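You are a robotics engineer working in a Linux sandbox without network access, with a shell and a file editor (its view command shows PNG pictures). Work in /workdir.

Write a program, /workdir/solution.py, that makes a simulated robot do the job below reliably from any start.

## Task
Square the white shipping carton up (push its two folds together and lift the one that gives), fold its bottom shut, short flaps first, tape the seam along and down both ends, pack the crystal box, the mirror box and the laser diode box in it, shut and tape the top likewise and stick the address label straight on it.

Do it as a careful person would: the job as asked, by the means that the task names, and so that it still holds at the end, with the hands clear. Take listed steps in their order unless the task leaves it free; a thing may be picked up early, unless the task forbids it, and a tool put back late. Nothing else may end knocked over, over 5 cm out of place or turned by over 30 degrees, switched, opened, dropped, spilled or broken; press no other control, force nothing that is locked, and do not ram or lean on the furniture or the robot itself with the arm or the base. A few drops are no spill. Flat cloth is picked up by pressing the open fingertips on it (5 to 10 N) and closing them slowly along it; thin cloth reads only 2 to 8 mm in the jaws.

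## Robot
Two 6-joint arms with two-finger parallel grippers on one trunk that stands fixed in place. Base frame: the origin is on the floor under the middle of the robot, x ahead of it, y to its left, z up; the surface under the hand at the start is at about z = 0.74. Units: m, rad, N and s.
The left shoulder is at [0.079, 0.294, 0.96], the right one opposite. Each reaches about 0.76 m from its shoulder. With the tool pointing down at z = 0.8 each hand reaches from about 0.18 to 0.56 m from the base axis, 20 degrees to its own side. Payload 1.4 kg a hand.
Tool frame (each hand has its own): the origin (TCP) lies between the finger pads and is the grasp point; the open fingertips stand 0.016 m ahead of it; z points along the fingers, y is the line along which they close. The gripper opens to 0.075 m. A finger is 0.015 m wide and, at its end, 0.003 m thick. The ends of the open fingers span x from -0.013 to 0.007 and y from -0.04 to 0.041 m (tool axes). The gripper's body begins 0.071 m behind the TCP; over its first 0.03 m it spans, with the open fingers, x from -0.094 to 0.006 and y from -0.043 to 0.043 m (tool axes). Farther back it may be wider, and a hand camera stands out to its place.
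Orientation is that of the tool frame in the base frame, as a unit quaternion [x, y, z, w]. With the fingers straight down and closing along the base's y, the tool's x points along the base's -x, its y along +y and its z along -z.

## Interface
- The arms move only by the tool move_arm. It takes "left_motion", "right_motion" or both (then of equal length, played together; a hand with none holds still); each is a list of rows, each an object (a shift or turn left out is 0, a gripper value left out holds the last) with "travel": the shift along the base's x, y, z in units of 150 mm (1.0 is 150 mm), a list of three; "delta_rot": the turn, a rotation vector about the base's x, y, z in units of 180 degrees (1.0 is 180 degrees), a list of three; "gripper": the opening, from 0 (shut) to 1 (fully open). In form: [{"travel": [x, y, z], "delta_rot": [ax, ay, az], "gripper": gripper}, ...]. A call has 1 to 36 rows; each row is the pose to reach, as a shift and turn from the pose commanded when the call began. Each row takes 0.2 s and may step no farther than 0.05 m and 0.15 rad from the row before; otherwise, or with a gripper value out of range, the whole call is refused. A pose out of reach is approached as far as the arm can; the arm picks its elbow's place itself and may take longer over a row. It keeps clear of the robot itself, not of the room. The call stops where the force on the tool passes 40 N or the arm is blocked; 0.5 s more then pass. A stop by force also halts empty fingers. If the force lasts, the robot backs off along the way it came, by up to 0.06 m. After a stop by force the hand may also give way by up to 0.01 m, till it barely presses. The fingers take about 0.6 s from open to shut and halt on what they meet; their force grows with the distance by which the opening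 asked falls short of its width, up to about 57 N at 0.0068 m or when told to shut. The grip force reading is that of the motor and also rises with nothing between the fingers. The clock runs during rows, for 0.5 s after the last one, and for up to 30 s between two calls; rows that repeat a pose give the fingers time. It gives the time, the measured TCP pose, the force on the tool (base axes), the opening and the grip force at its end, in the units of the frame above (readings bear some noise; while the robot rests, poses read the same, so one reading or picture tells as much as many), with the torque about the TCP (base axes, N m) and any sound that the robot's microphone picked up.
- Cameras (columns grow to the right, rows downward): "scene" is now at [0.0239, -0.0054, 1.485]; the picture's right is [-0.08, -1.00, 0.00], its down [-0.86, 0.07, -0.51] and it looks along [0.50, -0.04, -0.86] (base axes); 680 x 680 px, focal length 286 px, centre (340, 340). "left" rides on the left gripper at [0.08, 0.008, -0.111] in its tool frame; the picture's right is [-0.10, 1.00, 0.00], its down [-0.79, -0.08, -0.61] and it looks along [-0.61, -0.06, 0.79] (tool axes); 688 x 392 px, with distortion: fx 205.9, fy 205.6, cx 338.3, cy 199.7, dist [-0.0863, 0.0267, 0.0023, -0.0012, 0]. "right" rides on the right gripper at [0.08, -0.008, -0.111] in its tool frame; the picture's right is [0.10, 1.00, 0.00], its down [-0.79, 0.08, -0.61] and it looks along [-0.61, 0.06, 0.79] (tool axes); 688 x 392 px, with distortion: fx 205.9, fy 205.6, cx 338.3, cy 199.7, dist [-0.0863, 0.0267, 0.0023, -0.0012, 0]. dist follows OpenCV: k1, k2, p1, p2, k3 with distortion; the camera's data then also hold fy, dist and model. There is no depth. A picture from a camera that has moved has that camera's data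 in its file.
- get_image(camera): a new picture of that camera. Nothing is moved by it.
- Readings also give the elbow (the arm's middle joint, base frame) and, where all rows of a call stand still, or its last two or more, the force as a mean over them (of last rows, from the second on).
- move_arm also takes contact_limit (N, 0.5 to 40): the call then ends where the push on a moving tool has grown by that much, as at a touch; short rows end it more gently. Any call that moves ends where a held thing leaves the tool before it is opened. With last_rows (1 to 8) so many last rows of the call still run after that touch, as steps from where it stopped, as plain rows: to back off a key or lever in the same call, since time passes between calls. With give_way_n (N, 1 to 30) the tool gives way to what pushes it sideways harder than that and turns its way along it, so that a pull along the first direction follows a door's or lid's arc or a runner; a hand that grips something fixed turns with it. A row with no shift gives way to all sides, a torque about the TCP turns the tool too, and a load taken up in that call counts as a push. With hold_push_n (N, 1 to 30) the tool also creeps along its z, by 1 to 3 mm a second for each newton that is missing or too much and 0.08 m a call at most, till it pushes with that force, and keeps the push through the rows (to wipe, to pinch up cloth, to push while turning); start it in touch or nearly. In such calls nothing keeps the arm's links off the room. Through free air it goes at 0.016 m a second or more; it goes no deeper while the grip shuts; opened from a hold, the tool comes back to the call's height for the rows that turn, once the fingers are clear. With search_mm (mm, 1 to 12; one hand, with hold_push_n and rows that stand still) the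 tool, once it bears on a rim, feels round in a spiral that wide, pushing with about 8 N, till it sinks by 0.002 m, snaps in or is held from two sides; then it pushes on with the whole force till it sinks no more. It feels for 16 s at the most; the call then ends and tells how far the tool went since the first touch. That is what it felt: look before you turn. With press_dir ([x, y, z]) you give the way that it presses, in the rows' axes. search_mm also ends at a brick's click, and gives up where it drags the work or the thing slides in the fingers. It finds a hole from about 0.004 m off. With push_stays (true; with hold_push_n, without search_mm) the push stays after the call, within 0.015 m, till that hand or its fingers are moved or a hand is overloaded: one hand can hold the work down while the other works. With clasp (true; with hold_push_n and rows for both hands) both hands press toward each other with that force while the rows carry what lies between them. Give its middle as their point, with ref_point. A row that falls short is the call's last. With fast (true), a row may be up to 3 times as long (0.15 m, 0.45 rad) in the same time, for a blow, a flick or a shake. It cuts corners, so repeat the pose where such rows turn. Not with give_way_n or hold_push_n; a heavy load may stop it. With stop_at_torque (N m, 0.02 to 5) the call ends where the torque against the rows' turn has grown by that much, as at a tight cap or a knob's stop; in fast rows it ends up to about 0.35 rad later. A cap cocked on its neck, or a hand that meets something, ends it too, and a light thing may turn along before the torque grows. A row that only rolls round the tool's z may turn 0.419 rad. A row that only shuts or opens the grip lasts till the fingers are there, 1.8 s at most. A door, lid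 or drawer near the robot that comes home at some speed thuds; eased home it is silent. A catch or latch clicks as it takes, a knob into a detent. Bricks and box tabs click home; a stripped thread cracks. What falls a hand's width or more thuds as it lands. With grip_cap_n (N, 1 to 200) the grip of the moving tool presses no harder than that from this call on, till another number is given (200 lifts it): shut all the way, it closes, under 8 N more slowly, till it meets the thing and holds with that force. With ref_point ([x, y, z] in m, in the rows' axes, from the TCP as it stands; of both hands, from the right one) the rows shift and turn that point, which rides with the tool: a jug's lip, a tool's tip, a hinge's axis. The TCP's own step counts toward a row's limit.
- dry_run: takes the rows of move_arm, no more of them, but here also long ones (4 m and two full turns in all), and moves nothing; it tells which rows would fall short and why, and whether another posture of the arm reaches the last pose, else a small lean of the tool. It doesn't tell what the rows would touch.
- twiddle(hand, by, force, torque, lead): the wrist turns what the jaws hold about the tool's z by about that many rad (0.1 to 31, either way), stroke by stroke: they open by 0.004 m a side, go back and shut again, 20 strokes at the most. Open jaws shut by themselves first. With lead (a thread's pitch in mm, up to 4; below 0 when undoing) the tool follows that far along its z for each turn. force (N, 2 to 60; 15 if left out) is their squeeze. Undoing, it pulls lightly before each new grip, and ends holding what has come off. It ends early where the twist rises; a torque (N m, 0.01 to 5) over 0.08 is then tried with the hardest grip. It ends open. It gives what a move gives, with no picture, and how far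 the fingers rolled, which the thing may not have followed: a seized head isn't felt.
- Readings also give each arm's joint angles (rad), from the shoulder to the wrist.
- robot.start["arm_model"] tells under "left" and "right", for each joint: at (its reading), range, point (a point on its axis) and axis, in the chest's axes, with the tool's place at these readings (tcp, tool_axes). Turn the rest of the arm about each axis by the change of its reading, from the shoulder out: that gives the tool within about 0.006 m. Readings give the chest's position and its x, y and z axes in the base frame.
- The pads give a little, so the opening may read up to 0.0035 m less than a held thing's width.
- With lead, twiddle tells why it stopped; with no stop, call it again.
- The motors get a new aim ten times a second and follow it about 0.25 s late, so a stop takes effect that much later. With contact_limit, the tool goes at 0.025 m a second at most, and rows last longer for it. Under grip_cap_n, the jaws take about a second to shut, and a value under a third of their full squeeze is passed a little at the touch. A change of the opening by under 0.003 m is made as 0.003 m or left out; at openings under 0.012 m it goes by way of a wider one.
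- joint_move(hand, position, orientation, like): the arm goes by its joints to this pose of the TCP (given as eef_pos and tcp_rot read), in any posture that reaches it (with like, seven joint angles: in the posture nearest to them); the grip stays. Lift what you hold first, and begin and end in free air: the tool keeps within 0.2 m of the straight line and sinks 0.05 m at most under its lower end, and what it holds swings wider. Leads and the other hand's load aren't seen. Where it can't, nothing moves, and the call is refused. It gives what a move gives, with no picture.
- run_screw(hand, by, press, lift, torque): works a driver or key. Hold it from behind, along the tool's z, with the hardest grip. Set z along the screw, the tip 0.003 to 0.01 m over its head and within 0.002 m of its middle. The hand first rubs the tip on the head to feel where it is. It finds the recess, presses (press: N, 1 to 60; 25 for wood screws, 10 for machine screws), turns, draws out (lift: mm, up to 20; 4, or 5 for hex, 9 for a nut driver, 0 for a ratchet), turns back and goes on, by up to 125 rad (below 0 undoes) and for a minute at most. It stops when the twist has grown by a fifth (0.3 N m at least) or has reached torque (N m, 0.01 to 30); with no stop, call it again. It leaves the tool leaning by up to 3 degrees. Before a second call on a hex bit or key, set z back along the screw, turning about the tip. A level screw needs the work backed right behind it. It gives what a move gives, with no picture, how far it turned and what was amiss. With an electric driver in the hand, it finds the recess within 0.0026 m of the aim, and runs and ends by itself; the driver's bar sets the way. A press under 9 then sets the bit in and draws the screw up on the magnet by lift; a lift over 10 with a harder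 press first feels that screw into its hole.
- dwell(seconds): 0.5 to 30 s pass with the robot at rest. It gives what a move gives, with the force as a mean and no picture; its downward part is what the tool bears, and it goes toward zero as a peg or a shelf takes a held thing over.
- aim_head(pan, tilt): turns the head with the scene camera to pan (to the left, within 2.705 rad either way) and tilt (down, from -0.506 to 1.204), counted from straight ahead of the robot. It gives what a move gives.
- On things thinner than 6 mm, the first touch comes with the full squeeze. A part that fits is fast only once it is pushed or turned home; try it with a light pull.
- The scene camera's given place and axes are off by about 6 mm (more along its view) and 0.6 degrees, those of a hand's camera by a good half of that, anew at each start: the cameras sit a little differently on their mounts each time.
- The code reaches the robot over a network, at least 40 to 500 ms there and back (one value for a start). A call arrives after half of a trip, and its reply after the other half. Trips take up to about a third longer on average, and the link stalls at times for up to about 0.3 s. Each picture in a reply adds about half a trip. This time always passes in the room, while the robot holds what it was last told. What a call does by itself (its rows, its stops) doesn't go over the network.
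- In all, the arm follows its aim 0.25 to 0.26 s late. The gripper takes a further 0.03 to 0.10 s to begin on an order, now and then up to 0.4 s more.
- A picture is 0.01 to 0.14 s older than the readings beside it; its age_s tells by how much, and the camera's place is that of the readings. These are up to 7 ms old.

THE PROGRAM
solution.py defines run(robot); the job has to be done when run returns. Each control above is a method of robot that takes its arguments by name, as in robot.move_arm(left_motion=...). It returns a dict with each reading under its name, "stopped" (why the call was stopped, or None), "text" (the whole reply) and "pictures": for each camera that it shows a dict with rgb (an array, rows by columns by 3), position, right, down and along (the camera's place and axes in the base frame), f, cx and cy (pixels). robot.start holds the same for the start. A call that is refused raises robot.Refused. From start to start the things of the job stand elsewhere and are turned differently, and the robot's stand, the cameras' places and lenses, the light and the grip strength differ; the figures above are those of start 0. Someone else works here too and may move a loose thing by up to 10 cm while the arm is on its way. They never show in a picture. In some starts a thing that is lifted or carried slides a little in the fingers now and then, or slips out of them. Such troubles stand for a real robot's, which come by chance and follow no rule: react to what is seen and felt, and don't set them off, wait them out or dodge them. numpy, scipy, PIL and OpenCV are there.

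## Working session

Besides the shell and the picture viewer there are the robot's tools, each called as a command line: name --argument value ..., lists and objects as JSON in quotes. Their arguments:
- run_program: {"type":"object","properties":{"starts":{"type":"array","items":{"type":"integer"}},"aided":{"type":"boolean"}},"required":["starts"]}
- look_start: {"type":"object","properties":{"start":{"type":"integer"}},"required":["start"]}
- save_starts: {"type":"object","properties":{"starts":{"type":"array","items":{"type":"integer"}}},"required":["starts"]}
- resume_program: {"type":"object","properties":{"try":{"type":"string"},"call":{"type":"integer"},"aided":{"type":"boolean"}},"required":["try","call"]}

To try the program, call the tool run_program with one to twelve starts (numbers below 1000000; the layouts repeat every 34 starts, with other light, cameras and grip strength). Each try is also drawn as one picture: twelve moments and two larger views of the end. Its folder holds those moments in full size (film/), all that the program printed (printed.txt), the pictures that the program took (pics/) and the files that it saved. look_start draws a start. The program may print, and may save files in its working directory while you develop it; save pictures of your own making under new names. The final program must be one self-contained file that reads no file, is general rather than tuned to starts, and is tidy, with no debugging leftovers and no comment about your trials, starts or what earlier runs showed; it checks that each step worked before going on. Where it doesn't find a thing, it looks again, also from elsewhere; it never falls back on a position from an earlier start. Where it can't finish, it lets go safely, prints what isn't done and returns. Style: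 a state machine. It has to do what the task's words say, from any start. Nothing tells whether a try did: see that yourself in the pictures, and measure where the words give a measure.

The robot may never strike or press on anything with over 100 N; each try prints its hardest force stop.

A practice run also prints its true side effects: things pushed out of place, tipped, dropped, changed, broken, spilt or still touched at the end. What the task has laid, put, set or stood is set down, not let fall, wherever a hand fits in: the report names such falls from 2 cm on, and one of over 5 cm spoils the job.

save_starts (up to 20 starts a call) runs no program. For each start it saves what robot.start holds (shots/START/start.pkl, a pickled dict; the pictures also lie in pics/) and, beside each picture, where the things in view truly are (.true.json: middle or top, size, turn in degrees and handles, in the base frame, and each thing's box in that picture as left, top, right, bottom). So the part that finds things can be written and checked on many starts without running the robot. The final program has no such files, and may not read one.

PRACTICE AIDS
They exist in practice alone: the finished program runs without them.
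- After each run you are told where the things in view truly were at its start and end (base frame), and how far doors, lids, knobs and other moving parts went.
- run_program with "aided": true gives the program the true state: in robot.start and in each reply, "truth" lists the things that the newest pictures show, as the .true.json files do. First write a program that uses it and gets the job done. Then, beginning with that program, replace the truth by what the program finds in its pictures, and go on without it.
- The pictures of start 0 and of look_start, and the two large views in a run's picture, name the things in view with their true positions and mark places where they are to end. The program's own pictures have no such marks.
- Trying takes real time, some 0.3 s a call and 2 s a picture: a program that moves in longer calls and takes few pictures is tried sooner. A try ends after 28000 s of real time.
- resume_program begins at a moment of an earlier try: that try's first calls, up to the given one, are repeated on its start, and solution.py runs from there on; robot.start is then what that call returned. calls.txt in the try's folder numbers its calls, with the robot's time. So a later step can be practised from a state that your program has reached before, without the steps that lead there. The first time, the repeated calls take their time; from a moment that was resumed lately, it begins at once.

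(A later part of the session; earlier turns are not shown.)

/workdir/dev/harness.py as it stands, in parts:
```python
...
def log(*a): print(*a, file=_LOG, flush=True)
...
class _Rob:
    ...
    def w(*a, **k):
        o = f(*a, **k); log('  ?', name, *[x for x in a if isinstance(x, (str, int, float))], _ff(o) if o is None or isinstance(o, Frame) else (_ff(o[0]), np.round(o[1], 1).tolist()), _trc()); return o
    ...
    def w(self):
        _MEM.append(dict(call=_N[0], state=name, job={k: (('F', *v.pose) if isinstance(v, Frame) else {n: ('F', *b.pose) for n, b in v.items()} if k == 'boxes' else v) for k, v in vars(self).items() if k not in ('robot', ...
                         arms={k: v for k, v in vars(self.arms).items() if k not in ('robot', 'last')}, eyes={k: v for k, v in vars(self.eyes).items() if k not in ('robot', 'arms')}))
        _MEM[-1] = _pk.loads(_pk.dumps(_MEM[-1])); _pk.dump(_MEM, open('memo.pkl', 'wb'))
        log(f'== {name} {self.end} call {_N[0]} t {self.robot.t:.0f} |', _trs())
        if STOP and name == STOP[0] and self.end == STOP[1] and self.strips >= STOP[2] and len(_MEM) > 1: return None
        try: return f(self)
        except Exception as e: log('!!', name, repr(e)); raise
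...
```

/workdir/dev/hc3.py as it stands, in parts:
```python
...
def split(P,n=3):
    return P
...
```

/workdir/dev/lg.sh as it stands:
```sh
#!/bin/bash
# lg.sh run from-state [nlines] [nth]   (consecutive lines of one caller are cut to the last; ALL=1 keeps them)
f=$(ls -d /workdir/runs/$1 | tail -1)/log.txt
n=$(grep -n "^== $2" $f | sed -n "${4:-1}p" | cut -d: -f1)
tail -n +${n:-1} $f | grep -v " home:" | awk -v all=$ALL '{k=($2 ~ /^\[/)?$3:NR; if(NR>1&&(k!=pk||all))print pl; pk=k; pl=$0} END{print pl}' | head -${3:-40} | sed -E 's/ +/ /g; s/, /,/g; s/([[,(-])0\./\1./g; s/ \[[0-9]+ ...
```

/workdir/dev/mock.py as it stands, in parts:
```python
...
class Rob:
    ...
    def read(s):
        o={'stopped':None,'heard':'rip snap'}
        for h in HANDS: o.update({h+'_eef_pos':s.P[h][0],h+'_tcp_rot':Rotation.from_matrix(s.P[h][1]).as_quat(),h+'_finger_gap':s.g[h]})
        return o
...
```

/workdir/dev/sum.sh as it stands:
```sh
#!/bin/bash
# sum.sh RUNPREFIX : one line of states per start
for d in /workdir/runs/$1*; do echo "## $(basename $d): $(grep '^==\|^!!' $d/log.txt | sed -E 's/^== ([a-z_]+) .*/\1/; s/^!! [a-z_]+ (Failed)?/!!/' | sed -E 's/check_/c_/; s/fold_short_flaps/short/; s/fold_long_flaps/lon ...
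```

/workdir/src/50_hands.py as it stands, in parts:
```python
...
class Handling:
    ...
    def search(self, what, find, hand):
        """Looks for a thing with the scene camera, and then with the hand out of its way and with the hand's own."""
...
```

run_program --starts '[83,92,74,46,48,60]' --aided true

```text
start 83: the program ran to its end; ended at 1479 s after 675 calls; force stops 0; side effects: none; picture: runs/105_start83/film.png
truly, at the start (base frame, m): white shipping carton middle [0.314, -0.025, 0.742], turned -68.0 degrees; crystal box middle [0.375, 0.176, 0.757], turned -33.0 degrees; white shipping carton inside top [0.272, -0.042, 0.818], turned -68.0 degrees; mirror box middle [0.252, 0.403, 0.757], turned 21.0 degrees; laser diode box middle [0.23, 0.186, 0.755], turned 171.0 degrees; address label middle [0.412, 0.32, 0.815], turned -95.0 degrees; white shipping carton left wall middle [0.301, 0.008, 0.748], turned to 2.0 degrees (shut 90.0, open 0.0); white shipping carton left bottom flap middle [0.222, -0.024, 0.748], turned to 0.0 degrees (shut 90.0, open 0.0); white shipping carton front bottom flap middle [0.231, -0.058, 0.742], turned to 0.0 degrees (shut 90.0, open 0.0); white shipping carton left top flap middle [0.379, 0.039, 0.748], turned to 0.0 degrees (shut 90.0, open 0.0); white shipping carton front top flap middle [0.396, 0.008, 0.742], turned to 0.0 degrees (shut 90.0, open 0.0); white shipping carton back wall middle [0.369, -0.164, 0.751], turned to 178.0 degrees (shut 90.0, open 0.0); white shipping carton back bottom flap middle [0.287, -0.197, 0.751], turned to 0.0 degrees (shut 90.0, open 0.0); label feeder middle [0.437, 0.318, 0.777], turned -95.0 degrees; white shipping carton back top flap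 middle [0.452, -0.131, 0.751], turned to 0.0 degrees (shut 90.0, open 0.0); red tape gun middle [0.342, -0.363, 0.769], turned -10.0 degrees
truly, at the end (base frame, m): white shipping carton middle [0.515, -0.153, 0.792], turned -97.0 degrees; address label middle [0.468, -0.139, 0.845], turned 173.0 degrees; red tape gun middle [0.334, -0.367, 0.769], turned -12.0 degrees; label feeder middle [0.437, 0.318, 0.777], turned -95.0 degrees; white shipping carton right wall middle [0.425, -0.255, 0.792], turned to 89.7 degrees (shut 90.0, open 0.0); white shipping carton right top flap middle [0.43, -0.217, 0.839], turned to 89.8 degrees (shut 90.0, open 0.0); white shipping carton back top flap middle [0.4, -0.139, 0.843], turned to 90.1 degrees (shut 90.0, open 0.0); white shipping carton back wall middle [0.363, -0.135, 0.792], turned to 90.3 degrees (shut 90.0, open 0.0)
truly, parts that move: white shipping carton left wall turns from 90 (shut) to 0 (open) degrees: 2 at the start, 2 to 135 on the way, 89.7 at the end; white shipping carton left bottom flap turns from 90 (shut) to 0 (open) degrees: 0 at the start, -0.7 to 95.4 on the way, 89.7 at the end; white shipping carton front bottom flap turns from 90 (shut) to 0 (open) degrees: 0 at the start, -1.3 to 90.3 on the way, 90 at the end; white shipping carton left top flap turns from 90 (shut) to 0 (open) degrees: 0 at the start, 0 to 99.3 on the way, 89.8 at the end; white shipping carton front top flap turns from 90 (shut) to 0 (open) degrees: 0 at the start, -10.4 to 90.3 on the way, 90.1 at the end; white shipping carton back wall turns from 90 (shut) to 0 (open) degrees: 178 at the start, 45 to 178 on the way, 90.3 at the end; white shipping carton back bottom flap turns from 90 (shut) to 0 (open) degrees: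 0 at the start, -20.6 to 90.3 on the way, 90 at the end; white shipping carton back top flap turns from 90 (shut) to 0 (open) degrees: 0 at the start, -21.1 to 90.3 on the way, 90.1 at the end
make_room: the arm was stopped (left hand out of reach, approached as far as the arm can)
The job is at its end.

start 92: the program ran to its end; ended at 1430 s after 709 calls; force stops 0; side effects: none; picture: runs/105_start92/film.png
truly, at the start (base frame, m): white shipping carton middle [0.319, 0.002, 0.742], turned -69.0 degrees; crystal box middle [0.339, 0.307, 0.757], turned 72.0 degrees; white shipping carton inside top [0.277, -0.013, 0.818], turned -69.0 degrees; mirror box middle [0.391, 0.2, 0.757], turned -175.0 degrees; laser diode box middle [0.228, 0.179, 0.755], turned 152.0 degrees; address label middle [0.49, 0.161, 0.815], turned -76.0 degrees; white shipping carton front bottom flap middle [0.236, -0.029, 0.742], turned to 0.0 degrees (shut 90.0, open 0.0); white shipping carton left bottom flap middle [0.227, 0.005, 0.748], turned to 0.0 degrees (shut 90.0, open 0.0); white shipping carton left wall middle [0.307, 0.035, 0.748], turned to 2.0 degrees (shut 90.0, open 0.0); white shipping carton back bottom flap middle [0.289, -0.169, 0.751], turned to 0.0 degrees (shut 90.0, open 0.0); white shipping carton back wall middle [0.372, -0.138, 0.751], turned to 178.0 degrees (shut 90.0, open 0.0); white shipping carton left top flap middle [0.386, 0.065, 0.748], turned to 0.0 degrees (shut 90.0, open 0.0); white shipping carton front top flap middle [0.402, 0.034, 0.742], turned to 0.0 degrees (shut 90.0, open 0.0); white shipping carton back top flap middle [0.455, -0.107, 0.751], turned to 0.0 degrees (shut 90.0, open 0.0); label feeder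 middle [0.516, 0.167, 0.777], turned -76.0 degrees
truly, at the end (base frame, m): white shipping carton middle [0.514, -0.146, 0.792], turned -95.0 degrees; address label middle [0.465, -0.141, 0.845], turned 175.0 degrees; red tape gun middle [0.358, -0.465, 0.769], turned 30.0 degrees; white shipping carton right wall middle [0.428, -0.25, 0.792], turned to 90.8 degrees (shut 90.0, open 0.0); label feeder middle [0.516, 0.167, 0.777], turned -76.0 degrees; white shipping carton right top flap middle [0.432, -0.212, 0.839], turned to 89.8 degrees (shut 90.0, open 0.0); white shipping carton back top flap middle [0.399, -0.134, 0.843], turned to 90.1 degrees (shut 90.0, open 0.0); white shipping carton back wall middle [0.361, -0.131, 0.792], turned to 89.2 degrees (shut 90.0, open 0.0); white shipping carton left wall middle [0.446, -0.027, 0.792], turned to 90.8 degrees (shut 90.0, open 0.0); white shipping carton left top flap middle [0.443, -0.065, 0.839], turned to 89.8 degrees (shut 90.0, open 0.0)
truly, parts that move: white shipping carton front bottom flap turns from 90 (shut) to 0 (open) degrees: 0 at the start, -10.2 to 90.3 on the way, 90 at the end; white shipping carton left bottom flap turns from 90 (shut) to 0 (open) degrees: 0 at the start, -1 to 97.4 on the way, 89.7 at the end; white shipping carton left wall turns from 90 (shut) to 0 (open) degrees: 2 at the start, 2 to 135 on the way, 90.8 at the end; white shipping carton back bottom flap turns from 90 (shut) to 0 (open) degrees: 0 at the start, -22.8 to 90.3 on the way, 90 at the end; white shipping carton back wall turns from 90 (shut) to 0 (open) degrees: 178 at the start, 45 to 178 on the way, 89.2 at the end; white shipping carton left top flap turns from 90 (shut) to 0 (open) degrees: 0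 at the start, -2.4 to 95.8 on the way, 89.8 at the end; white shipping carton front top flap turns from 90 (shut) to 0 (open) degrees: 0 at the start, -10.6 to 90.3 on the way, 90.1 at the end; white shipping carton back top flap turns from 90 (shut) to 0 (open) degrees: 0 at the start, -20.6 to 90.3 on the way, 90.1 at the end
tape: the arm was stopped (stopped in row 2 (right hand): the arm was blocked; the commanded pose is now the measured one)
pack: the laser diode box is no longer where it was
The job is at its end.

start 74: the program ran to its end; ended at 516 s after 241 calls; force stops 0; side effects: none; picture: runs/105_start74/film.png
truly, at the start (base frame, m): crystal box middle [0.383, 0.244, 0.757], turned 105.0 degrees; white shipping carton inside top [0.448, -0.06, 0.818], turned -97.0 degrees; mirror box middle [0.393, 0.116, 0.757], turned -168.0 degrees; laser diode box middle [0.306, 0.132, 0.755], turned -134.0 degrees; address label middle [0.58, 0.163, 0.815], turned -103.0 degrees; white shipping carton front bottom flap middle [0.405, -0.054, 0.742], turned to 0.0 degrees (shut 90.0, open 0.0); white shipping carton left bottom flap middle [0.413, -0.02, 0.748], turned to 0.0 degrees (shut 90.0, open 0.0); white shipping carton back bottom flap middle [0.386, -0.203, 0.751], turned to 0.0 degrees (shut 90.0, open 0.0); white shipping carton left wall middle [0.497, -0.031, 0.748], turned to 2.0 degrees (shut 90.0, open 0.0); white shipping carton back wall middle [0.474, -0.214, 0.751], turned to 178.0 degrees (shut 90.0, open 0.0); white shipping carton left top flap middle [0.581, -0.041, 0.748], turned to 0.0 degrees (shut 90.0, open 0.0); white shipping carton front top flap middle [0.581, -0.077, 0.742], turned to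 0.0 degrees (shut 90.0, open 0.0); label feeder middle [0.605, 0.157, 0.777], turned -103.0 degrees; white shipping carton back top flap middle [0.562, -0.225, 0.751], turned to 0.0 degrees (shut 90.0, open 0.0)
truly, at the end (base frame, m): white shipping carton middle [0.322, -0.083, 0.866], turned -90.0 degrees; crystal box middle [0.383, 0.244, 0.757], turned 105.0 degrees; white shipping carton inside top [0.399, -0.083, 0.911], turned -90.0 degrees; mirror box middle [0.482, 0.358, 0.757], turned -172.0 degrees; laser diode box middle [0.323, 0.338, 0.755], turned -81.0 degrees; address label middle [0.58, 0.163, 0.815], turned -103.0 degrees; red tape gun middle [0.384, -0.553, 0.769], turned -110.0 degrees; white shipping carton right bottom flap middle [0.398, -0.207, 0.951], turned to -1.5 degrees (shut 90.0, open 0.0); white shipping carton left bottom flap middle [0.398, 0.017, 0.951], turned to 0.4 degrees (shut 90.0, open 0.0); white shipping carton left wall middle [0.398, 0.017, 0.866], turned to 80.7 degrees (shut 90.0, open 0.0); white shipping carton right wall middle [0.399, -0.206, 0.866], turned to 80.7 degrees (shut 90.0, open 0.0); white shipping carton left top flap middle [0.398, 0.016, 0.782], turned to 1.3 degrees (shut 90.0, open 0.0); white shipping carton right top flap middle [0.398, -0.206, 0.782], turned to 0.0 degrees (shut 90.0, open 0.0); white shipping carton front bottom flap middle [0.321, -0.083, 0.955], turned to -1.4 degrees (shut 90.0, open 0.0)
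truly, parts that move: white shipping carton front bottom flap turns from 90 (shut) to 0 (open) degrees: 0 at the start, -10.8 to 1.9 on the way, -1.4 at the end; white shipping carton left bottom flap turns from 90 (shut) to 0 (open) degrees: 0 at the start, -18.2 to 7.3 on the way, 0.4 at the end; white shipping carton back bottom flap turns from 90 (shut) to 0 (open) degrees: 0 at the start, -21 to 11.5 on the way, -1.7 at the end; white shipping carton left wall turns from 90 (shut) to 0 (open) degrees: 2 at the start, 2 to 135 on the way, 80.7 at the end; white shipping carton back wall turns from 90 (shut) to 0 (open) degrees: 178 at the start, 45 to 178 on the way, 99.3 at the end; white shipping carton left top flap turns from 90 (shut) to 0 (open) degrees: 0 at the start, 0 to 2.2 on the way, 1.3 at the end; white shipping carton front top flap turns from 90 (shut) to 0 (open) degrees: 0 at the start, -1.5 to 2.4 on the way, 1.6 at the end; white shipping carton back top flap turns from 90 (shut) to 0 (open) degrees: 0 at the start, -2.6 to 5.2 on the way, -1.2 at the end
fold_long_flaps: the arm was stopped (left hand out of reach, approached as far as the arm can)
fold_long_flaps: the arm was stopped (left hand out of reach, approached as far as the arm can)
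fold_long_flaps: a flap does not go down
fold_long_flaps: the arm was stopped (stopped in row 3 (left hand): the arm was blocked (hand on something outside); the commanded pose is now the measured one)
Not done: fold_long_flaps (bottom) and all that follows it.

start 46: the program ran to its end; ended at 1750 s after 903 calls; force stops 0; side effects: none; picture: runs/105_start46/film.png
truly, at the start (base frame, m): crystal box middle [0.443, 0.257, 0.757], turned 11.0 degrees; white shipping carton inside top [0.375, -0.092, 0.818], turned -104.0 degrees; mirror box middle [0.35, 0.082, 0.757], turned -89.0 degrees; laser diode box middle [0.439, 0.132, 0.755], turned 172.0 degrees; address label middle [0.581, 0.14, 0.815], turned -72.0 degrees; white shipping carton left bottom flap middle [0.344, -0.048, 0.748], turned to 0.0 degrees (shut 90.0, open 0.0); white shipping carton front bottom flap middle [0.332, -0.081, 0.742], turned to 0.0 degrees (shut 90.0, open 0.0); white shipping carton back bottom flap middle [0.296, -0.227, 0.751], turned to 0.0 degrees (shut 90.0, open 0.0); white shipping carton left wall middle [0.426, -0.068, 0.748], turned to 2.0 degrees (shut 90.0, open 0.0); white shipping carton back wall middle [0.383, -0.248, 0.751], turned to 178.0 degrees (shut 90.0, open 0.0); white shipping carton left top flap middle [0.509, -0.088, 0.748], turned to 0.0 degrees (shut 90.0, open 0.0); white shipping carton front top flap middle [0.504, -0.123, 0.742], turned to 0.0 degrees (shut 90.0, open 0.0); label feeder middle [0.605, 0.148, 0.777], turned -72.0 degrees; white shipping carton back top flap middle [0.469, -0.269, 0.751], turned to 0.0 degrees (shut 90.0, open 0.0)
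truly, at the end (base frame, m): white shipping carton middle [0.506, -0.059, 0.866], turned 90.0 degrees; crystal box middle [0.443, 0.257, 0.757], turned 11.0 degrees; white shipping carton inside top [0.429, -0.059, 0.911], turned 90.0 degrees; mirror box middle [0.339, 0.191, 0.757], turned -111.0 degrees; laser diode box middle [0.439, 0.132, 0.755], turned 172.0 degrees; address label middle [0.581, 0.14, 0.815], turned -72.0 degrees; red tape gun middle [0.375, -0.557, 0.769], turned -111.0 degrees; white shipping carton right wall middle [0.429, 0.053, 0.866], turned to 89.6 degrees (shut 90.0, open 0.0); white shipping carton right bottom flap middle [0.429, 0.015, 0.913], turned to 90.0 degrees (shut 90.0, open 0.0); white shipping carton left wall middle [0.429, -0.17, 0.866], turned to 89.6 degrees (shut 90.0, open 0.0); white shipping carton back bottom flap middle [0.391, -0.058, 0.917], turned to 90.3 degrees (shut 90.0, open 0.0); white shipping carton back wall middle [0.353, -0.058, 0.866], turned to 90.4 degrees (shut 90.0, open 0.0); white shipping carton left bottom flap middle [0.43, -0.132, 0.913], turned to 90.0 degrees (shut 90.0, open 0.0); white shipping carton left top flap middle [0.429, -0.17, 0.782], turned to 0.8 degrees (shut 90.0, open 0.0); white shipping carton front bottom flap middle [0.468, -0.059, 0.917], turned to 90.2 degrees (shut 90.0, open 0.0); white shipping carton back top flap middle [0.353, -0.058, 0.778], turned to 0.1 degrees (shut 90.0, open 0.0)
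truly, parts that move: white shipping carton left bottom flap turns from 90 (shut) to 0 (open) degrees: 0 at the start, -0.8 to 98.7 on the way, 90 at the end; white shipping carton front bottom flap turns from 90 (shut) to 0 (open) degrees: 0 at the start, -8.4 to 90.3 on the way, 90.2 at the end; white shipping carton back bottom flap turns from 90 (shut) to 0 (open) degrees: 0 at the start, -21.8 to 90.3 on the way, 90.3 at the end; white shipping carton left wall turns from 90 (shut) to 0 (open) degrees: 2 at the start, 2 to 135 on the way, 89.6 at the end; white shipping carton back wall turns from 90 (shut) to 0 (open) degrees: 178 at the start, 45 to 178 on the way, 90.4 at the end; white shipping carton left top flap turns from 90 (shut) to 0 (open) degrees: 0 at the start, 0 to 1.3 on the way, 0.8 at the end; white shipping carton front top flap turns from 90 (shut) to 0 (open) degrees: 0 at the start, -2.7 to 2.9 on the way, 1.1 at the end; white shipping carton back top flap turns from 90 (shut) to 0 (open) degrees: 0 at the start, -2.2 to 3.7 on the way, 0.1 at the end
tape: the arm was stopped (right hand out of reach, approached as far as the arm can)
Not done: tape (bottom) and all that follows it.

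start 48: the program ran to its end; ended at 1487 s after 759 calls; force stops 0; side effects: none; picture: runs/105_start48/film.png
truly, at the start (base frame, m): white shipping carton middle [0.347, -0.098, 0.742], turned -78.0 degrees; crystal box middle [0.295, 0.219, 0.757], turned 78.0 degrees; white shipping carton inside top [0.303, -0.107, 0.818], turned -78.0 degrees; mirror box middle [0.384, 0.075, 0.757], turned -153.0 degrees; laser diode box middle [0.225, 0.036, 0.755], turned -24.0 degrees; address label middle [0.535, 0.155, 0.815], turned -97.0 degrees; white shipping carton back wall middle [0.377, -0.245, 0.751], turned to 178.0 degrees (shut 90.0, open 0.0); white shipping carton back top flap middle [0.464, -0.227, 0.751], turned to 0.0 degrees (shut 90.0, open 0.0); white shipping carton back bottom flap middle [0.29, -0.262, 0.751], turned to 0.0 degrees (shut 90.0, open 0.0); white shipping carton left wall middle [0.34, -0.063, 0.748], turned to 2.0 degrees (shut 90.0, open 0.0); white shipping carton front top flap middle [0.434, -0.08, 0.742], turned to 0.0 degrees (shut 90.0, open 0.0); white shipping carton front bottom flap middle [0.26, -0.115, 0.742], turned to 0.0 degrees (shut 90.0, open 0.0); white shipping carton left top flap middle [0.423, -0.046, 0.748], turned to 0.0 degrees (shut 90.0, open 0.0); white shipping carton left bottom flap middle [0.256, -0.08, 0.748], turned to 0.0 degrees (shut 90.0, open 0.0); label feeder middle [0.561, 0.152, 0.777], turned -97.0 degrees; red tape gun middle [0.418, -0.451, 0.769], turned 5.0 degrees
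truly, at the end (base frame, m): white shipping carton middle [0.516, -0.151, 0.792], turned -96.0 degrees; address label middle [0.467, -0.15, 0.845], turned 175.0 degrees; red tape gun middle [0.416, -0.454, 0.769], turned 4.0 degrees; white shipping carton right wall middle [0.428, -0.254, 0.792], turned to 89.9 degrees (shut 90.0, open 0.0); white shipping carton right top flap middle [0.432, -0.216, 0.839], turned to 89.7 degrees (shut 90.0, open 0.0); label feeder middle [0.561, 0.152, 0.777], turned -97.0 degrees; white shipping carton back top flap middle [0.402, -0.139, 0.843], turned to 89.7 degrees (shut 90.0, open 0.0); white shipping carton back wall middle [0.364, -0.135, 0.792], turned to 90.1 degrees (shut 90.0, open 0.0); white shipping carton left wall middle [0.452, -0.031, 0.792], turned to 89.9 degrees (shut 90.0, open 0.0)
truly, parts that move: white shipping carton back wall turns from 90 (shut) to 0 (open) degrees: 178 at the start, 45 to 178 on the way, 90.1 at the end; white shipping carton back top flap turns from 90 (shut) to 0 (open) degrees: 0 at the start, -21.3 to 90.3 on the way, 89.7 at the end; white shipping carton back bottom flap turns from 90 (shut) to 0 (open) degrees: 0 at the start, -21.2 to 90.3 on the way, 90 at the end; white shipping carton left wall turns from 90 (shut) to 0 (open) degrees: 2 at the start, 2 to 135 on the way, 89.9 at the end; white shipping carton front top flap turns from 90 (shut) to 0 (open) degrees: 0 at the start, -10.9 to 90.3 on the way, 89.9 at the end; white shipping carton front bottom flap turns from 90 (shut) to 0 (open) degrees: 0 at the start, -0.7 to 90.3 on the way, 90 at the end; white shipping carton left top flap turns from 90 (shut) to 0 (open) degrees: 0 at the start, 0 to 98.3 on the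 way, 89.7 at the end; white shipping carton left bottom flap turns from 90 (shut) to 0 (open) degrees: 0 at the start, -0.4 to 96.6 on the way, 89.7 at the end
survey: the laser diode box is not to be seen
make_room: the laser diode box is no longer where it was
make_room: the arm was stopped (left hand out of reach, approached as far as the arm can)
The job is at its end.

start 60: the program ran to its end; ended at 1389 s after 714 calls; force stops 0; side effects: none; picture: runs/105_start60/film.png
truly, at the start (base frame, m): white shipping carton middle [0.427, -0.15, 0.742], turned -80.0 degrees; crystal box middle [0.475, 0.247, 0.757], turned 133.0 degrees; white shipping carton inside top [0.383, -0.157, 0.818], turned -80.0 degrees; mirror box middle [0.308, 0.156, 0.757], turned -72.0 degrees; laser diode box middle [0.328, 0.061, 0.755], turned -135.0 degrees; address label middle [0.582, 0.09, 0.815], turned -111.0 degrees; white shipping carton left bottom flap middle [0.337, -0.13, 0.748], turned to 0.0 degrees (shut 90.0, open 0.0); white shipping carton front bottom flap middle [0.339, -0.165, 0.742], turned to 0.0 degrees (shut 90.0, open 0.0); white shipping carton left wall middle [0.421, -0.115, 0.748], turned to 2.0 degrees (shut 90.0, open 0.0); white shipping carton back bottom flap middle [0.365, -0.313, 0.751], turned to 0.0 degrees (shut 90.0, open 0.0); white shipping carton left top flap middle [0.505, -0.1, 0.748], turned to 0.0 degrees (shut 90.0, open 0.0); white shipping carton front top flap middle [0.514, -0.134, 0.742], turned to 0.0 degrees (shut 90.0, open 0.0); white shipping carton back wall middle [0.453, -0.297, 0.751], turned to 178.0 degrees (shut 90.0, open 0.0); white shipping carton back top flap middle [0.54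, -0.282, 0.751], turned to 0.0 degrees (shut 90.0, open 0.0); label feeder middle [0.606, 0.081, 0.777], turned -111.0 degrees
truly, at the end (base frame, m): white shipping carton middle [0.515, -0.145, 0.792], turned -94.0 degrees; address label middle [0.465, -0.143, 0.845], turned 176.0 degrees; white shipping carton right wall middle [0.43, -0.251, 0.792], turned to 89.8 degrees (shut 90.0, open 0.0); white shipping carton right top flap middle [0.433, -0.213, 0.839], turned to 89.8 degrees (shut 90.0, open 0.0); red tape gun middle [0.514, -0.509, 0.769], turned -15.0 degrees; white shipping carton back top flap middle [0.4, -0.136, 0.843], turned to 90.1 degrees (shut 90.0, open 0.0); white shipping carton back wall middle [0.362, -0.134, 0.792], turned to 90.2 degrees (shut 90.0, open 0.0)
truly, parts that move: white shipping carton left bottom flap turns from 90 (shut) to 0 (open) degrees: 0 at the start, -0.6 to 99 on the way, 89.7 at the end; white shipping carton front bottom flap turns from 90 (shut) to 0 (open) degrees: 0 at the start, -1.3 to 90.3 on the way, 90 at the end; white shipping carton left wall turns from 90 (shut) to 0 (open) degrees: 2 at the start, 2 to 135 on the way, 89.8 at the end; white shipping carton back bottom flap turns from 90 (shut) to 0 (open) degrees: 0 at the start, -22.4 to 90.3 on the way, 90 at the end; white shipping carton left top flap turns from 90 (shut) to 0 (open) degrees: 0 at the start, 0 to 97.6 on the way, 89.8 at the end; white shipping carton front top flap turns from 90 (shut) to 0 (open) degrees: 0 at the start, -10.6 to 90.3 on the way, 90.1 at the end; white shipping carton back wall turns from 90 (shut) to 0 (open) degrees: 178 at the start, 45 to 178 on the way, 90.2 at the end; white shipping carton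 back top flap turns from 90 (shut) to 0 (open) degrees: 0 at the start, -22 to 90.3 on the way, 90.1 at the end
turn_gun: the arm was stopped (stopped in row 5 (right hand): the held thing left the tool; the commanded pose is now the measured one)
The job is at its end.
```

```bash
cd /workdir; dev/sum.sh 105
```

```text
## 105_start46:  survey make_roomx2 turn_gun slide_flatx2 square_up c_square stand_up c_standing short long tape !!('the arm was stopped (right hand out of reach, approached as far as c_tape tape c_tape tape c_tape tape c_tape TAPED tape c_tape tape c_tape tape c_tape tape c_tape tape c_tape tape c_tape tape c_tape
taped 1.00 0.50; taped 1.00 0.50; taped 1.00 0.50; taped 1.00 0.50; taped 1.00 1.00; taped 1.00 0.50; taped 1.00 0.50; taped 1.00 0.50; taped 1.00 0.50; taped 1.00 0.50; taped 1.00 0.50; taped 1.00 0.50; taped 1.00 0.50; 
## 105_start48:  survey !!('the laser diode box is not to be seen') survey make_roomx2 !!('the laser diode box is no longer where it was') make_room !!('the arm was stopped (left hand out of reach, approached as far as make_roomx2 turn_gun slide_flatx2 square_up c_square stand_up c_standing short long tape c_tape TAPED TIPPED PACKED short long TAPED FINISHED
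taped 0.00 0.50; taped 1.00 1.00; taped 1.00 1.00; taped 1.00 1.00; taped 1.00 1.00; askew 0.33 0.00; 
## 105_start60:  survey make_roomx3 turn_gun !!('the arm was stopped (stopped in row 5 (right hand): the held thing turn_gun slide_flatx2 square_up c_square slide_flatx2 square_up c_square stand_up c_standing short long TAPED TIPPED PACKED short long TAPED FINISHED
taped 1.00 1.00; taped 1.00 1.00; taped 1.00 1.00; taped 1.00 1.00; askew 0.69 0.00; 
## 105_start74:  survey make_roomx3 turn_gun slide_flatx2 square_up c_square stand_up c_standing short long !!('the arm was stopped (left hand out of reach, approached as far as long !!('the arm was stopped (left hand out of reach, approached as far as long !!('a flap does not go down') long !!('the arm was stopped (stopped in row 3 (left hand): the arm was blo

## 105_start83:  survey make_room !!('the arm was stopped (left hand out of reach, approached as far as make_roomx2 turn_gun slide_flatx3 square_up c_square stand_up c_standing short long TAPED TIPPED PACKED short long TAPED FINISHED
taped 1.00 1.00; taped 1.00 1.00; taped 1.00 1.00; taped 1.00 1.00; askew 0.17 0.00; 
## 105_start92:  START c_square stand_up c_standing short long tape !!('the arm was stopped (stopped in row 2 (right hand): the arm was bl c_tape turnx3 tape c_tape tape c_tape TIPPED pack c_packing pack c_packing pack !!('the laser diode box is no longer where it was') c_packing pack c_packing short long TAPED FINISHED
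taped 1.00 1.00; taped 1.00 0.48; taped 1.00 1.00; taped 1.00 1.00; taped 1.00 1.00; askew -0.60 0.00; 
```

```bash
cd /workdir; dev/lg.sh 105_start74 check_standing 50
```

```text
== check_standing bottom call 120 t 239 | C[.332,-.076,.866] y-89 t90 w85
 ? find_tube False None T(.408,-.075,1.0)
== fold_short_flaps bottom call 121 t 239 | C[.332,-.076,.866] y-89 t90 w85
 ? find_carton 0.175 up True ('(.410,-.079,.7)',85.0) T(.408,-.075,1.0)
 123 :1245 l e[0,1,-2] F[0,0,0] g44 r e[0,-2,2] F[0,1,-1] g0 | C[.332,-.076,.866] y-89 t90 w85
 124 :1246 l e[-2,1,0] F[0,-1,0] g44 r e[1,-1,-2] F[0,0,0] g0 | C[.332,-.075,.866] y-89 t90 w85
 131 :1248 l e[-2,12,-6] F[0,0,-4] g44 r e[0,0,-1] F[0,0,0] g0 | C[.377,-.162,.873] y-35 t92 rz0.87 w69
 132 :1252 l e[1,0,-3] F[0,1,1] g44 r e[0,1,2] F[0,0,0] g0 | C[.389,-.171,.866] y-33 t90 w72
 133 :1245 l e[2,-1,1] F[0,1,0] g0 r e[1,0,-2] F[0,-1,1] g44 m14 | C[.389,-.171,.866] y-33 t90 w72
 134 :1246 l e[0,0,1] F[0,0,0] g0 r e[1,0,-1] F[0,0,0] g44 | C[.389,-.171,.866] y-33 t90 w72
 141 :1248 l e[0,-1,0] F[0,1,0] g0 r e[6,-10,7] F[0,2,-8] g44 | C[.402,-.126,.866] y-36 t90 w72
 142 :1252 l e[0,0,-4] F[0,1,1] g0 r e[-1,0,1] F[0,0,0] g44 m15 | C[.4,-.123,.866] y-34 t90 w72
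== fold_long_flaps bottom call 143 t 282 | C[.4,-.123,.866] y-34 t90 w72
 ? find_carton 0.175 long ones up True ('(.540,-.076,11.3)',76.6) T(.443,-.060,56.0)
 145 :1127 l e[-1,4,2] F[0,-1,-1] g60 r e[1,-2,2] a12 F[0,0,0] g60 m-29 | C[.4,-.123,.866] y-34 t90 w72
 146 :1128 l e[-1,1,2] F[0,0,-1] g60 r e[3,-2,21] a15 F[1,1,-4] g60 m-30 | C[.401,-.123,.866] y-34 t90 w72 rib=5
 147 :1129 l e[-1,0,1] F[0,0,0] g20 r e[0,-1,15] a13 F[1,1,-3] g20 m-30 | C[.402,-.123,.866] y-34 t90 w72
 148 :1130 l e[-1,1,-1] F[0,0,0] g0 r e[-3,-1,-4] a11 F[0,0,1] g0 m-30 | C[.402,-.123,.866] y-34 t90 w72
 149 :1131 l e[0,1,-2] F[0,0,1] g0 r e[5,-1,2] F[0,0,0] g0 | C[.332,-.102,.866] y-40 t90 w81
 150 :1132 l e[0,1,-2] F[0,0,1] g50 r e[4,-1,2] F[0,0,0] g50 | C[.308,-.09,.866] y-43 t90 w81
 151 :1133 l e[2,1,-4] F[-1,0,1] g50 r e[2,0,-3] F[-1,0,1] g50 | C[.308,-.09,.866] y-43 t90 w81
 ? find_carton 0.175 long ones up True ('(.371,-.041,45.9)',81.5) T(.360,-.034,47.0)
 154 :1127 l e[0,0,0] F[0,0,0] g60 m16 r e[0,0,0] F[0,0,0] g60 m4 | C[.308,-.09,.866] y-43 t90 w81
!! fold_long_flaps Failed('the arm was stopped (left hand out of reach,approached as far as the arm can)')
 155 :851 r e[0,0,0] F[0,0,0] g60 m4 | C[.308,-.09,.866] y-43 t90 w81
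 156 :854 r e[2,1,1] F[0,0,0] g72 m4 | C[.308,-.09,.866] y-43 t90 w81
 157 :856 r e[-5,0,-2] a14 F[0,0,0] g72 m-33 | C[.308,-.09,.866] y-43 t90 w81
 159 :851 l e[0,0,0] F[0,0,0] g60 m16 | C[.308,-.09,.866] y-43 t90 w81
 160 :854 l e[0,0,0] F[0,0,0] g72 m16 | C[.308,-.09,.866] y-43 t90 w81
 161 :856 l e[-1,-1,-5] a9 F[0,0,1] g72 m-19 | C[.308,-.09,.866] y-43 t90 w81
== fold_long_flaps bottom call 162 t 335 | C[.308,-.09,.866] y-43 t90 w81
 ? find_carton 0.175 long ones up True ('(.371,-.041,45.9)',81.6) T(.360,-.034,47.0)
 164 :1127 l e[0,0,0] F[0,0,0] g60 m16 r e[0,0,0] F[0,0,0] g60 m3 | C[.308,-.09,.866] y-43 t90 w81
!! fold_long_flaps Failed('the arm was stopped (left hand out of reach,approached as far as the arm can)')
 165 :851 r e[0,-1,-2] F[0,0,0] g60 m3 | C[.308,-.09,.866] y-43 t90 w81
 166 :854 r e[2,1,-1] F[0,0,0] g72 m3 | C[.308,-.09,.866] y-43 t90 w81
 167 :856 r e[3,4,-1] a15 F[-1,-1,1] g72 m-31 | C[.308,-.09,.866] y-43 t90 w81
 169 :851 l e[0,-1,0] F[0,0,0] g60 m16 | C[.308,-.09,.866] y-43 t90 w81
 170 :854 l e[0,0,0] F[0,0,0] g72 m16 | C[.308,-.09,.866] y-43 t90 w81
 171 :856 l e[1,1,-5] a9 F[-1,0,1] g72 m-19 | C[.308,-.09,.866] y-43 t90 w81
== fold_long_flaps bottom call 172 t 362 | C[.308,-.09,.866] y-43 t90 w81
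 ? find_carton 0.175 long ones up True ('(.371,-.041,45.9)',81.5) T(.360,-.034,47.0)
 174 :1127 l e[0,1,1] F[0,0,0] g60 m16 r e[9,1,1] a5 F[-1,0,0] g60 m-9 | C[.308,-.09,.866] y-43 t90 w81
 175 :1128 l e[0,0,-1] F[0,0,0] g60 r e[4,3,-1] F[-1,0,0] g60 m-4 | C[.308,-.09,.866] y-43 t90 w81
 176 :1129 l e[0,0,-1] F[0,0,0] g20 r e[6,3,-1] F[-1,-1,1] g20 m-4 | C[.308,-.09,.866] y-43 t90 w81
 177 :1130 l e[1,2,1] F[0,0,0] g3 r e[5,3,-2] F[-1,-1,1] g3 m-4 | C[.316,-.082,.867] y-43 t89 w82 bab=11 frb=-11
 178 :1131 l e[1,6,2] F[0,-1,-1] g3 r e[4,2,8] F[0,0,-2] g3 | C[.353,-.088,.868] y-88 t83 rz0.873 w92 bab=7 frb=-6
 179 :1132 l e[0,3,0] F[0,0,0] g50 r e[-5,0,-2] F[0,0,0] g50 | C[.347,-.085,.866] y-90 t90 w91
 180 :1133 l e[2,1,-5] F[-1,0,2] g50 r e[-3,-1,-5] F[0,0,1] g50 | C[.347,-.085,.866] y-90 t90 w91
 ? find_carton 0.175 long ones up True ('(.425,-.081,-.0)',92.1) T(.423,-.085,.0)
```

```bash
cd /workdir; ALL=1 dev/lg.sh 105_start46 tape 48 2 | cut -c1-130
```

```text
== tape bottom call 250 t 489 | C[.335,-.047,.866] y-88 t90 w90 bab=90 leb=90 rib=90 frb=90
 ? find_carton 0.175 loose False ('(.412,-.043,2.2)',90.0) T(.411,-.044,2.0)
 252 :1325 l e[0,2,0] F[0,-1,-1] g0 r e[-3,2,3] F[0,0,-1] g0 m9 | C[.335,-.047,.866] y-88 t90 w90 bab=90 leb=90 rib=90 frb=90
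 253 :1326 l e[1,2,3] F[0,-1,-2] g0 r e[-1,0,-3] F[0,0,1] g0 | C[.335,-.047,.866] y-88 t90 w90 bab=90 leb=90 rib=90 frb=90
 254 :1236 l e[-2,12,0] F[1,-3,-9] g0 r e[-9,-11,0] F[1,2,-9] g0 | C[.338,-.047,.866] y-88 t90 w90 bab=90 leb=90 rib=90 frb=90 bat
 255 :1329 l e[-3,7,-2] F[1,-1,-10] g40 LAG54 | C[.337,-.047,.866] y-88 t90 w90 bab=90 leb=90 rib=90 frb=90
 256 :1330 r e[-3,1,-1] F[0,0,0] g0 m3 | C[.337,-.047,.866] y-88 t90 w90 bab=90 leb=90 rib=90 frb=90
 ? find_gun (.390,-.466,250.1) T(.413,-.044,2.0)
 259 :823 r e[-3,1,1] F[0,0,-1] g75 | C[.337,-.047,.866] y-88 t90 w90 bab=90 leb=90 rib=90 frb=90
 260 :824 r e[-1,1,4] F[0,-1,-2] g75 | C[.337,-.047,.866] y-88 t90 w90 bab=90 leb=90 rib=90 frb=90
 ? refine (.392,-.470,249.9) T(.413,-.044,2.0)
 262 :829 r e[1,1,3] F[0,-1,-2] g52 | C[.337,-.047,.866] y-88 t90 w90 bab=90 leb=90 rib=90 frb=90
 263 :830 r e[1,1,3] F[0,-1,-1] g22 | C[.337,-.047,.866] y-88 t90 w90 bab=90 leb=90 rib=90 frb=90
 ? find_carton 0.175 shut False ('(.413,-.043,2.1)',90.0) T(.413,-.044,2.0)
 265 :1382 r e[-5,-2,-1] F[0,-1,5] g22 H[82,-14,31] gf50 | C[.337,-.047,.866] y-88 t90 w90 bab=90 leb=90 rib=90 frb=90
 266 :1384 r e[0,5,3] F[0,-1,3] g22 H[83,-9,27] gf50 | C[.337,-.047,.866] y-88 t90 w90 bab=90 leb=90 rib=90 frb=90
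 held (array([-4.,5.,33.]),array([ 0.6,.5,-.4]))
 268 :1360 r e[1,3,2] F[0,0,4] g22 H[83,-9,26] gf50 | C[.337,-.047,.866] y-88 t90 w90 bab=90 leb=90 rib=90 frb=90
 roll [ 0. 16. 28.] 0 [4. 9. 4.] -12.0 [-4. -9. -4.] 
 269 :1360 r e[3,6,3] F[-2,-1,4] g22 H[84,-7,26] gf50 | C[.337,-.047,.866] y-88 t90 w90 bab=90 leb=90 rib=90 frb=90
 roll [ 0. 16. 28.] 0 [3. 4. 1.] -12.0 [ -7. -13. -5.] 
 270 :1360 r e[-2,3,-12] F[-1,-1,4] g22 H[82,-9,26] gf50 | C[.337,-.047,.866] y-88 t90 w90 bab=90 leb=90 rib=90 frb=90
 roll [ 0. 16. 28.] 1.5 [-17. -15. 0.] 7.0 [ 3. -4. -5.] 
 271 :1360 r e[-4,0,-3] F[1,0,1] g22 H[82,-9,26] gf50 | C[.337,-.047,.866] y-88 t90 w90 bab=90 leb=90 rib=90 frb=90
 roll [ 0. 16. 10.] 2 [-4. -5. 0.] 15.0 [ 5. -1. -5.] 
 272 :1360 r e[-2,-1,4] F[2,0,-1] g22 H[82,-8,26] gf50 rip | C[.337,-.047,.866] y-88 t90 w90 bab=90 leb=90 rib=90 frb=90
 roll [ 0. 16. 1.] 3.5 [ 5. -. 0.] 16.0 [ 3. -1. -5.] rip
 273 :1360 r e[-1,-1,4] F[1,-1,-3] g22 H[80,-8,27] gf50 | C[.336,-.047,.866] y-88 t90 w90 bab=90 leb=90 rib=90 frb=90
 roll [ 0. 16. 1.] 5.5 [ 2. -1. 0.] 17.0 [ 1. -. -5.] 
 274 :1360 r e[-2,4,4] F[1,-1,-3] g22 H[80,-6,26] gf50 rip | C[.336,-.047,.866] y-88 t90 w90 bab=90 leb=90 rib=90 frb=90
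 roll [ 0. 0. -1.] 5.5 [-1. 8. 0.] 18.0 [ 2. -5. -5.] rip
 275 :1360 r e[-2,7,3] F[1,-2,-3] g22 H[81,-6,26] gf50 rip | C[.336,-.047,.866] y-88 t90 w90 bab=90 leb=90 rib=90 frb=90
 roll [ 0. -17. -1.] 5.5 [-3. 10. 0.] 18.0 [ 3. -11. -5.] rip
 276 :1360 r e[-4,7,3] F[2,-2,-3] g22 H[80,-6,26] gf50 rip | C[.336,-.047,.866] y-88 t90 w90 bab=90 leb=90 rib=90 frb=90
 roll [ 0. -34. -2.] 5.5 [-3. 3. 0.] 19.0 [ 5. -13. -5.] rip
 277 :1360 r e[-4,7,3] F[2,-2,-3] g22 H[80,-7,26] gf50 rip | C[.336,-.047,.866] y-88 t90 w90 bab=90 leb=90 rib=90 frb=90
 roll [ 0. -51. -2.] 5.5 [-1. 2. 0.] 19.0 [ 6. -14. -5.] rip
 278 :1360 r e[-4,7,3] F[2,-2,-3] g22 H[79,-7,26] gf50 rip | C[.336,-.047,.866] y-88 t90 w90 bab=90 leb=90 rib=90 frb=90
 roll [ 0. -68. -3.] 5.5 [-. 1. 0.] 19.0 [ 6. -14. -5.] rip
 279 :1360 r e[-3,6,2] F[2,-2,-3] g22 H[79,-8,26] gf50 rip | C[.336,-.047,.866] y-88 t90 w90 bab=90 leb=90 rib=90 frb=90
 roll [ 0. -85. -3.] 5.5 [-. -. 0.] 20.0 [ 6. -14. -5.] rip
 280 :1360 r e[-3,6,2] F[2,-1,-3] g22 H[79,-8,26] gf50 rip | C[.336,-.047,.866] y-88 t90 w90 bab=90 leb=90 rib=90 frb=90
 roll [ 0. -99. -3.] 5.5 [. 1. 0.] 20.0 [ 6. -15. -5.] rip
 281 :1389 l e[-1,0,-5] F[0,1,2] g40 H[79,-8,26] gf50 | C[.336,-.047,.866] y-88 t90 w90 bab=90 leb=90 rib=90 frb=90
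 282 :1315 l e[-1,-1,2] F[0,0,0] g60 H[79,-8,26] gf50 | C[.336,-.047,.866] y-88 t90 w90 bab=90 leb=90 rib=90 frb=90
 283 :1316 l e[1,10,-4] F[0,-3,-9] g60 H[79,-8,26] gf50 | C[.336,-.047,.866] y-88 t90 w90 bab=90 leb=90 rib=90 frb=90
 284 :1391 r e[1,3,2] F[-1,0,4] g22 H[81,-12,26] gf50 | C[.336,-.047,.866] y-88 t90 w90 bab=90 leb=90 rib=90 frb=90
 held (array([-11.,4.,22.]),array([ 0.4,-.4,.8]))
```

```bash
cd /workdir; ALL=1 dev/lg.sh 105_start74 fold_short 13 | cut -c1-150; ALL=1 dev/lg.sh 105_start46 tape 90 2 | tail -42 | grep -v "^ roll" | sed 's/bab=.*//' | cut -c1-130 | head -24;  ALL=1 dev/lg.sh 105_start46 tape 90 2 | tail -42 | grep "^ roll"
```

```text
== fold_short_flaps bottom call 121 t 239 | C[.332,-.076,.866] y-89 t90 w85
 ? find_carton 0.175 up True ('(.410,-.079,.7)',85.0) T(.408,-.075,1.0)
 123 :1245 l e[0,1,-2] F[0,0,0] g44 r e[0,-2,2] F[0,1,-1] g0 | C[.332,-.076,.866] y-89 t90 w85
 124 :1246 l e[-2,1,0] F[0,-1,0] g44 r e[1,-1,-2] F[0,0,0] g0 | C[.332,-.075,.866] y-89 t90 w85
 125 :1248 l e[-1,1,1] F[0,-2,-1] g44 r e[-1,0,0] F[0,2,0] g0 | C[.332,-.074,.866] y-89 t90 w85 leb=6
 126 :1248 l e[0,-2,2] F[0,-3,-1] g44 r e[-1,3,2] F[0,3,0] g0 | C[.308,-.076,.866] y-74 t90 w71 leb=7
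 127 :1248 l e[-2,-7,0] F[0,-2,-1] g44 r e[-2,4,4] F[0,3,0] g0 | C[.294,-.081,.866] y-63 t90 w57
 128 :1248 l e[-1,-4,0] F[0,-2,-3] g44 r e[-3,4,4] F[0,2,0] g0 | C[.3,-.082,.866] y-60 t90 w52
 129 :1248 l e[1,-2,10] F[0,-3,-6] g44 r e[-2,3,2] F[0,1,0] g0 | C[.306,-.085,.866] y-58 t90 w48
 130 :1248 l e[6,-3,27] F[1,-3,-11] g44 LAG49 r e[0,0,-1] F[0,1,0] g0 | C[.314,-.087,.866] y-57 t90 w45
 131 :1248 l e[-2,12,-6] F[0,0,-4] g44 r e[0,0,-1] F[0,0,0] g0 | C[.377,-.162,.873] y-35 t92 rz0.87 w69
 132 :1252 l e[1,0,-3] F[0,1,1] g44 r e[0,1,2] F[0,0,0] g0 | C[.389,-.171,.866] y-33 t90 w72
 133 :1245 l e[2,-1,1] F[0,1,0] g0 r e[1,0,-2] F[0,-1,1] g44 m14 | C[.389,-.171,.866] y-33 t90 w72
 286 :1360 l e[1,10,-4] F[0,-3,-9] g60 r e[0,2,5] F[1,0,3] g22 H[80,-13,26] gf50 | C[.336,-.047,.866] y-88 t90 w90 
 287 :1360 l e[1,10,-4] F[0,-3,-9] g60 r e[0,3,1] F[0,0,3] g22 H[80,-12,26] gf50 snap | C[.336,-.047,.866] y-88 t90 w90 
 288 :1360 l e[1,9,-4] F[0,-4,-9] g60 r e[-2,8,1] F[0,1,3] g22 H[80,-13,27] gf50 | C[.336,-.047,.866] y-88 t90 w90 
 289 :1360 l e[1,7,-4] F[0,-4,-8] g60 r e[-1,3,3] F[1,3,2] g22 H[80,-15,26] gf50 rip | C[.336,-.047,.866] y-88 t90 w90 
 290 :1360 l e[2,1,-4] F[0,-4,-7] g60 r e[0,3,4] F[0,5,3] g22 H[79,-17,26] gf50 | C[.337,-.046,.866] y-87 t90 w90 
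 291 :1360 l e[2,-2,-4] F[0,-5,-6] g60 r e[1,4,7] F[1,8,2] g22 LAG58 H[79,-21,26] gf51 | C[.337,-.046,.866] y-87 t90 w90 
 292 :1360 l e[2,-2,-4] F[0,-5,-6] g60 r e[3,1,11] F[0,8,2] g22 LAG60 H[79,-21,26] gf50 rip | C[.337,-.046,.866] y-87 t90 w90 
 293 :1360 l e[2,-2,-4] F[0,-5,-6] g60 r e[4,0,11] F[0,9,2] g22 LAG61 H[79,-22,25] gf50 | C[.337,-.046,.866] y-87 t90 w90 
 294 :1360 l e[2,-2,-4] F[0,-5,-6] g60 r e[4,0,11] F[-1,8,3] g22 LAG61 H[78,-21,25] gf50 | C[.337,-.046,.866] y-87 t90 w90 
 295 :1360 l e[2,-2,-4] F[0,-5,-6] g60 r e[4,0,12] F[1,9,2] g22 LAG60 H[78,-21,25] gf50 | C[.337,-.046,.866] y-87 t90 w90 
 296 :1394 l e[3,3,-5] F[0,1,-9] g61 LAG49 r e[1,3,4] F[-1,0,3] g22 H[81,-14,25] gf50 snap | C[.337,-.046,.866] y-87 t90 w90 
 297 :1395 r e[-1,2,1] F[0,0,3] g22 H[80,-14,26] gf49 | C[.337,-.046,.866] y-87 t90 w90 
 298 :860 r e[-5,-1,2] F[0,-1,4] g22 H[84,-13,32] gf50 | C[.337,-.046,.866] y-87 t90 w90 
 299 :862 r e[-5,2,3] F[0,-1,-2] g22 H[83,-12,30] gf50 | C[.337,-.046,.866] y-87 t90 w90 
 300 :842 r e[-5,2,3] F[0,-1,-2] g44 | C[.337,-.046,.866] y-87 t90 w90 
 301 :843 r e[-3,1,-2] F[0,0,1] g44 | C[.337,-.045,.866] y-87 t90 w90 
 302 :1397 l e[0,1,-4] F[0,0,1] g60 | C[.337,-.045,.866] y-87 t90 w90 
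== check_tape bottom call 303 t 598 | C[.337,-.045,.866] y-87 t90 w90 
 ? find_carton 0.175 loose False ('(.413,-.040,2.9)',90.0) T(.413,-.041,3.0)
 306 :1405 r e[-2,-1,0] F[0,0,0] g75 | C[.337,-.045,.866] y-87 t90 w90 
 taped 1.0 0.5
== tape bottom call 308 t 608 | C[.337,-.045,.866] y-87 t90 w90 
 ? find_carton 0.175 loose False ('(.413,-.040,2.9)',90.0) T(.413,-.041,3.0)
 310 :1325 l e[1,3,-1] F[0,-1,0] g0 r e[-3,1,2] F[0,0,0] g0 m8 | C[.337,-.045,.866] y-87 t90 w90 
 roll [ 0. -136. -30.] 0 [2. 6. 7.] -12.0 [-2. -6. -7.] 
 roll [ 0. -136. -30.] 0 [-1. 1. -3.] -12.0 [-1. -7. -4.] snap
 roll [ 0. -136. -30.] 1.5 [-5. 0. 3.] 0.0 [ 2. -7. -6.] 
 roll [ 0. -124. -30.] 2 [2. 0. 1.] 3.0 [ 1. -7. -7.] rip
 roll [ 0. -121. -30.] 3.5 [3. 0. 2.] 8.0 [-1. -7. -8.] 
 roll [ 0. -116. -30.] 5.5 [2. 0. 5.] 16.0 [ -2. -7. -11.] 
 roll [ 0. -108. -40.] 5.5 [6. 0. 5.] 17.0 [ -6. -7. -14.] rip
 roll [ 0. -107. -50.] 5.5 [4. 0. 1.] 18.0 [ -9. -7. -15.] 
 roll [ 0. -106. -60.] 5.5 [3. 0. 0.] 18.0 [-11. -7. -15.] 
 roll [ 0. -106. -70.] 5.5 [1. 0. 2.] 18.0 [-11. -7. -16.] 
```

```bash
cd /workdir; cat > dev/shear.py <<'EOF'
import sys,glob,re
for pre in sys.argv[1:]:
  for d in sorted(glob.glob(f'/workdir/runs/{pre}*')):
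    try: L=open(d+'/log.txt').read().split('\n')
    except: continue
    on=0;o=[]
    for l in L:
        if l.startswith('=='): on=l.startswith('== fold_short_flaps bottom')
        if on and 'fold_short_flaps:' in l and 'home' not in l and 'draw' not in l:
            m=re.search(r' y(-?\d+) t\d+.* w(\d+)',l); o.append(f'{int(m[1])+90}/{m[2]}')
    if o:
        p=[o[0]]+[b if a!=b else '.' for a,b in zip(o,o[1:])]; print(d.split('/')[-1],' '.join(p))
    e=[l for l in L if l.startswith('END')]
    if e and o: print('      ',re.search(r"'left': (\[.*?\])",e[0])[1])
EOF
python3 dev/shear.py 102 105; ls runs/105_start46/pics | sed -n '30,50p'
```

```text
102_start35 0/90 . 0/89 . . . . . 0/88 . . . . . . . . . . .
       [0.6, 1.4, -0.1, -2.5, 1.1, 3.8, -10.0, -6.3, 7.3]
102_start37 0/91 . . . . . 0/90 . -1/87 -1/88 . . . . . -2/88 . -1/88 0/88 -1/88
       [-0.1, 0.8, 0.3, 0.1, 1.3, -0.1, 1.6, -2.9, 3.9]
102_start39 0/85 . . -1/86 . . . -1/87 . . . . . . . . . . -2/87 .
       [1.3, 2.7, -1.3, -4.3, -1.5, 3.0, -22.9, -4.7, 11.5]
102_start40 -1/88 . . . . . . . . . . . . . . -1/87 . . . .
       [0.7, 1.9, 0.6, -1.3, -1.2, -0.4, -0.5, -0.4, 13.6]
105_start46 2/90 . . . . . . . . 2/89 . . . 2/88 . . . . . .
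       [-0.1, 1.8, -0.9, 3.0, 1.0, 3.0, 10.2, -3.9, 3.9]
105_start48 1/89 . 2/89 . . . . . . 2/88 . . . . 3/88 . . . . 2/88
       [0.6, 2.0, -1.4, -0.4, 1.1, -2.4, -9.6, -0.6, 3.5]
105_start60 2/92 . . . . . . . 2/89 . . . . 3/89 3/88 . . . 4/88 .
       [0.7, 1.6, 0.6, -0.5, -0.8, 1.8, 2.6, -1.3, 9.7]
105_start74 1/85 . . 16/71 27/57 30/52 32/48 33/45 55/69 57/72 . . 55/72 54/72 51/72 50/72 51/72 54/72 . 56/72
       [0.5, 1.6, 0.2, -0.8, -1.3, -0.2, 0.7, 2.1, 8.0]
105_start83 0/87 . . . . . . . . 1/87 . . . . . . . . . 0/87
       [0.9, 1.3, -0.2, 1.5, -1.7, 3.6, 5.8, -0.6, 1.2]
105_start92 0/93 . -1/92 . . . . . -2/87 -2/88 . . . . . . . . . -2/87
       [0.4, 1.7, -1.6, 0.4, 0.6, 1.4, -5.4, -1.1, 0.9]
021_left.png
025_right.json
025_right.png
028_right.json
028_right.png
030_right.json
030_right.png
033_right.json
033_right.png
035_right.json
035_right.png
038_scene.json
038_scene.png
039_scene.json
039_scene.png
040_scene.json
040_scene.png
043_left.json
043_left.png
055_scene.json
055_scene.png
```

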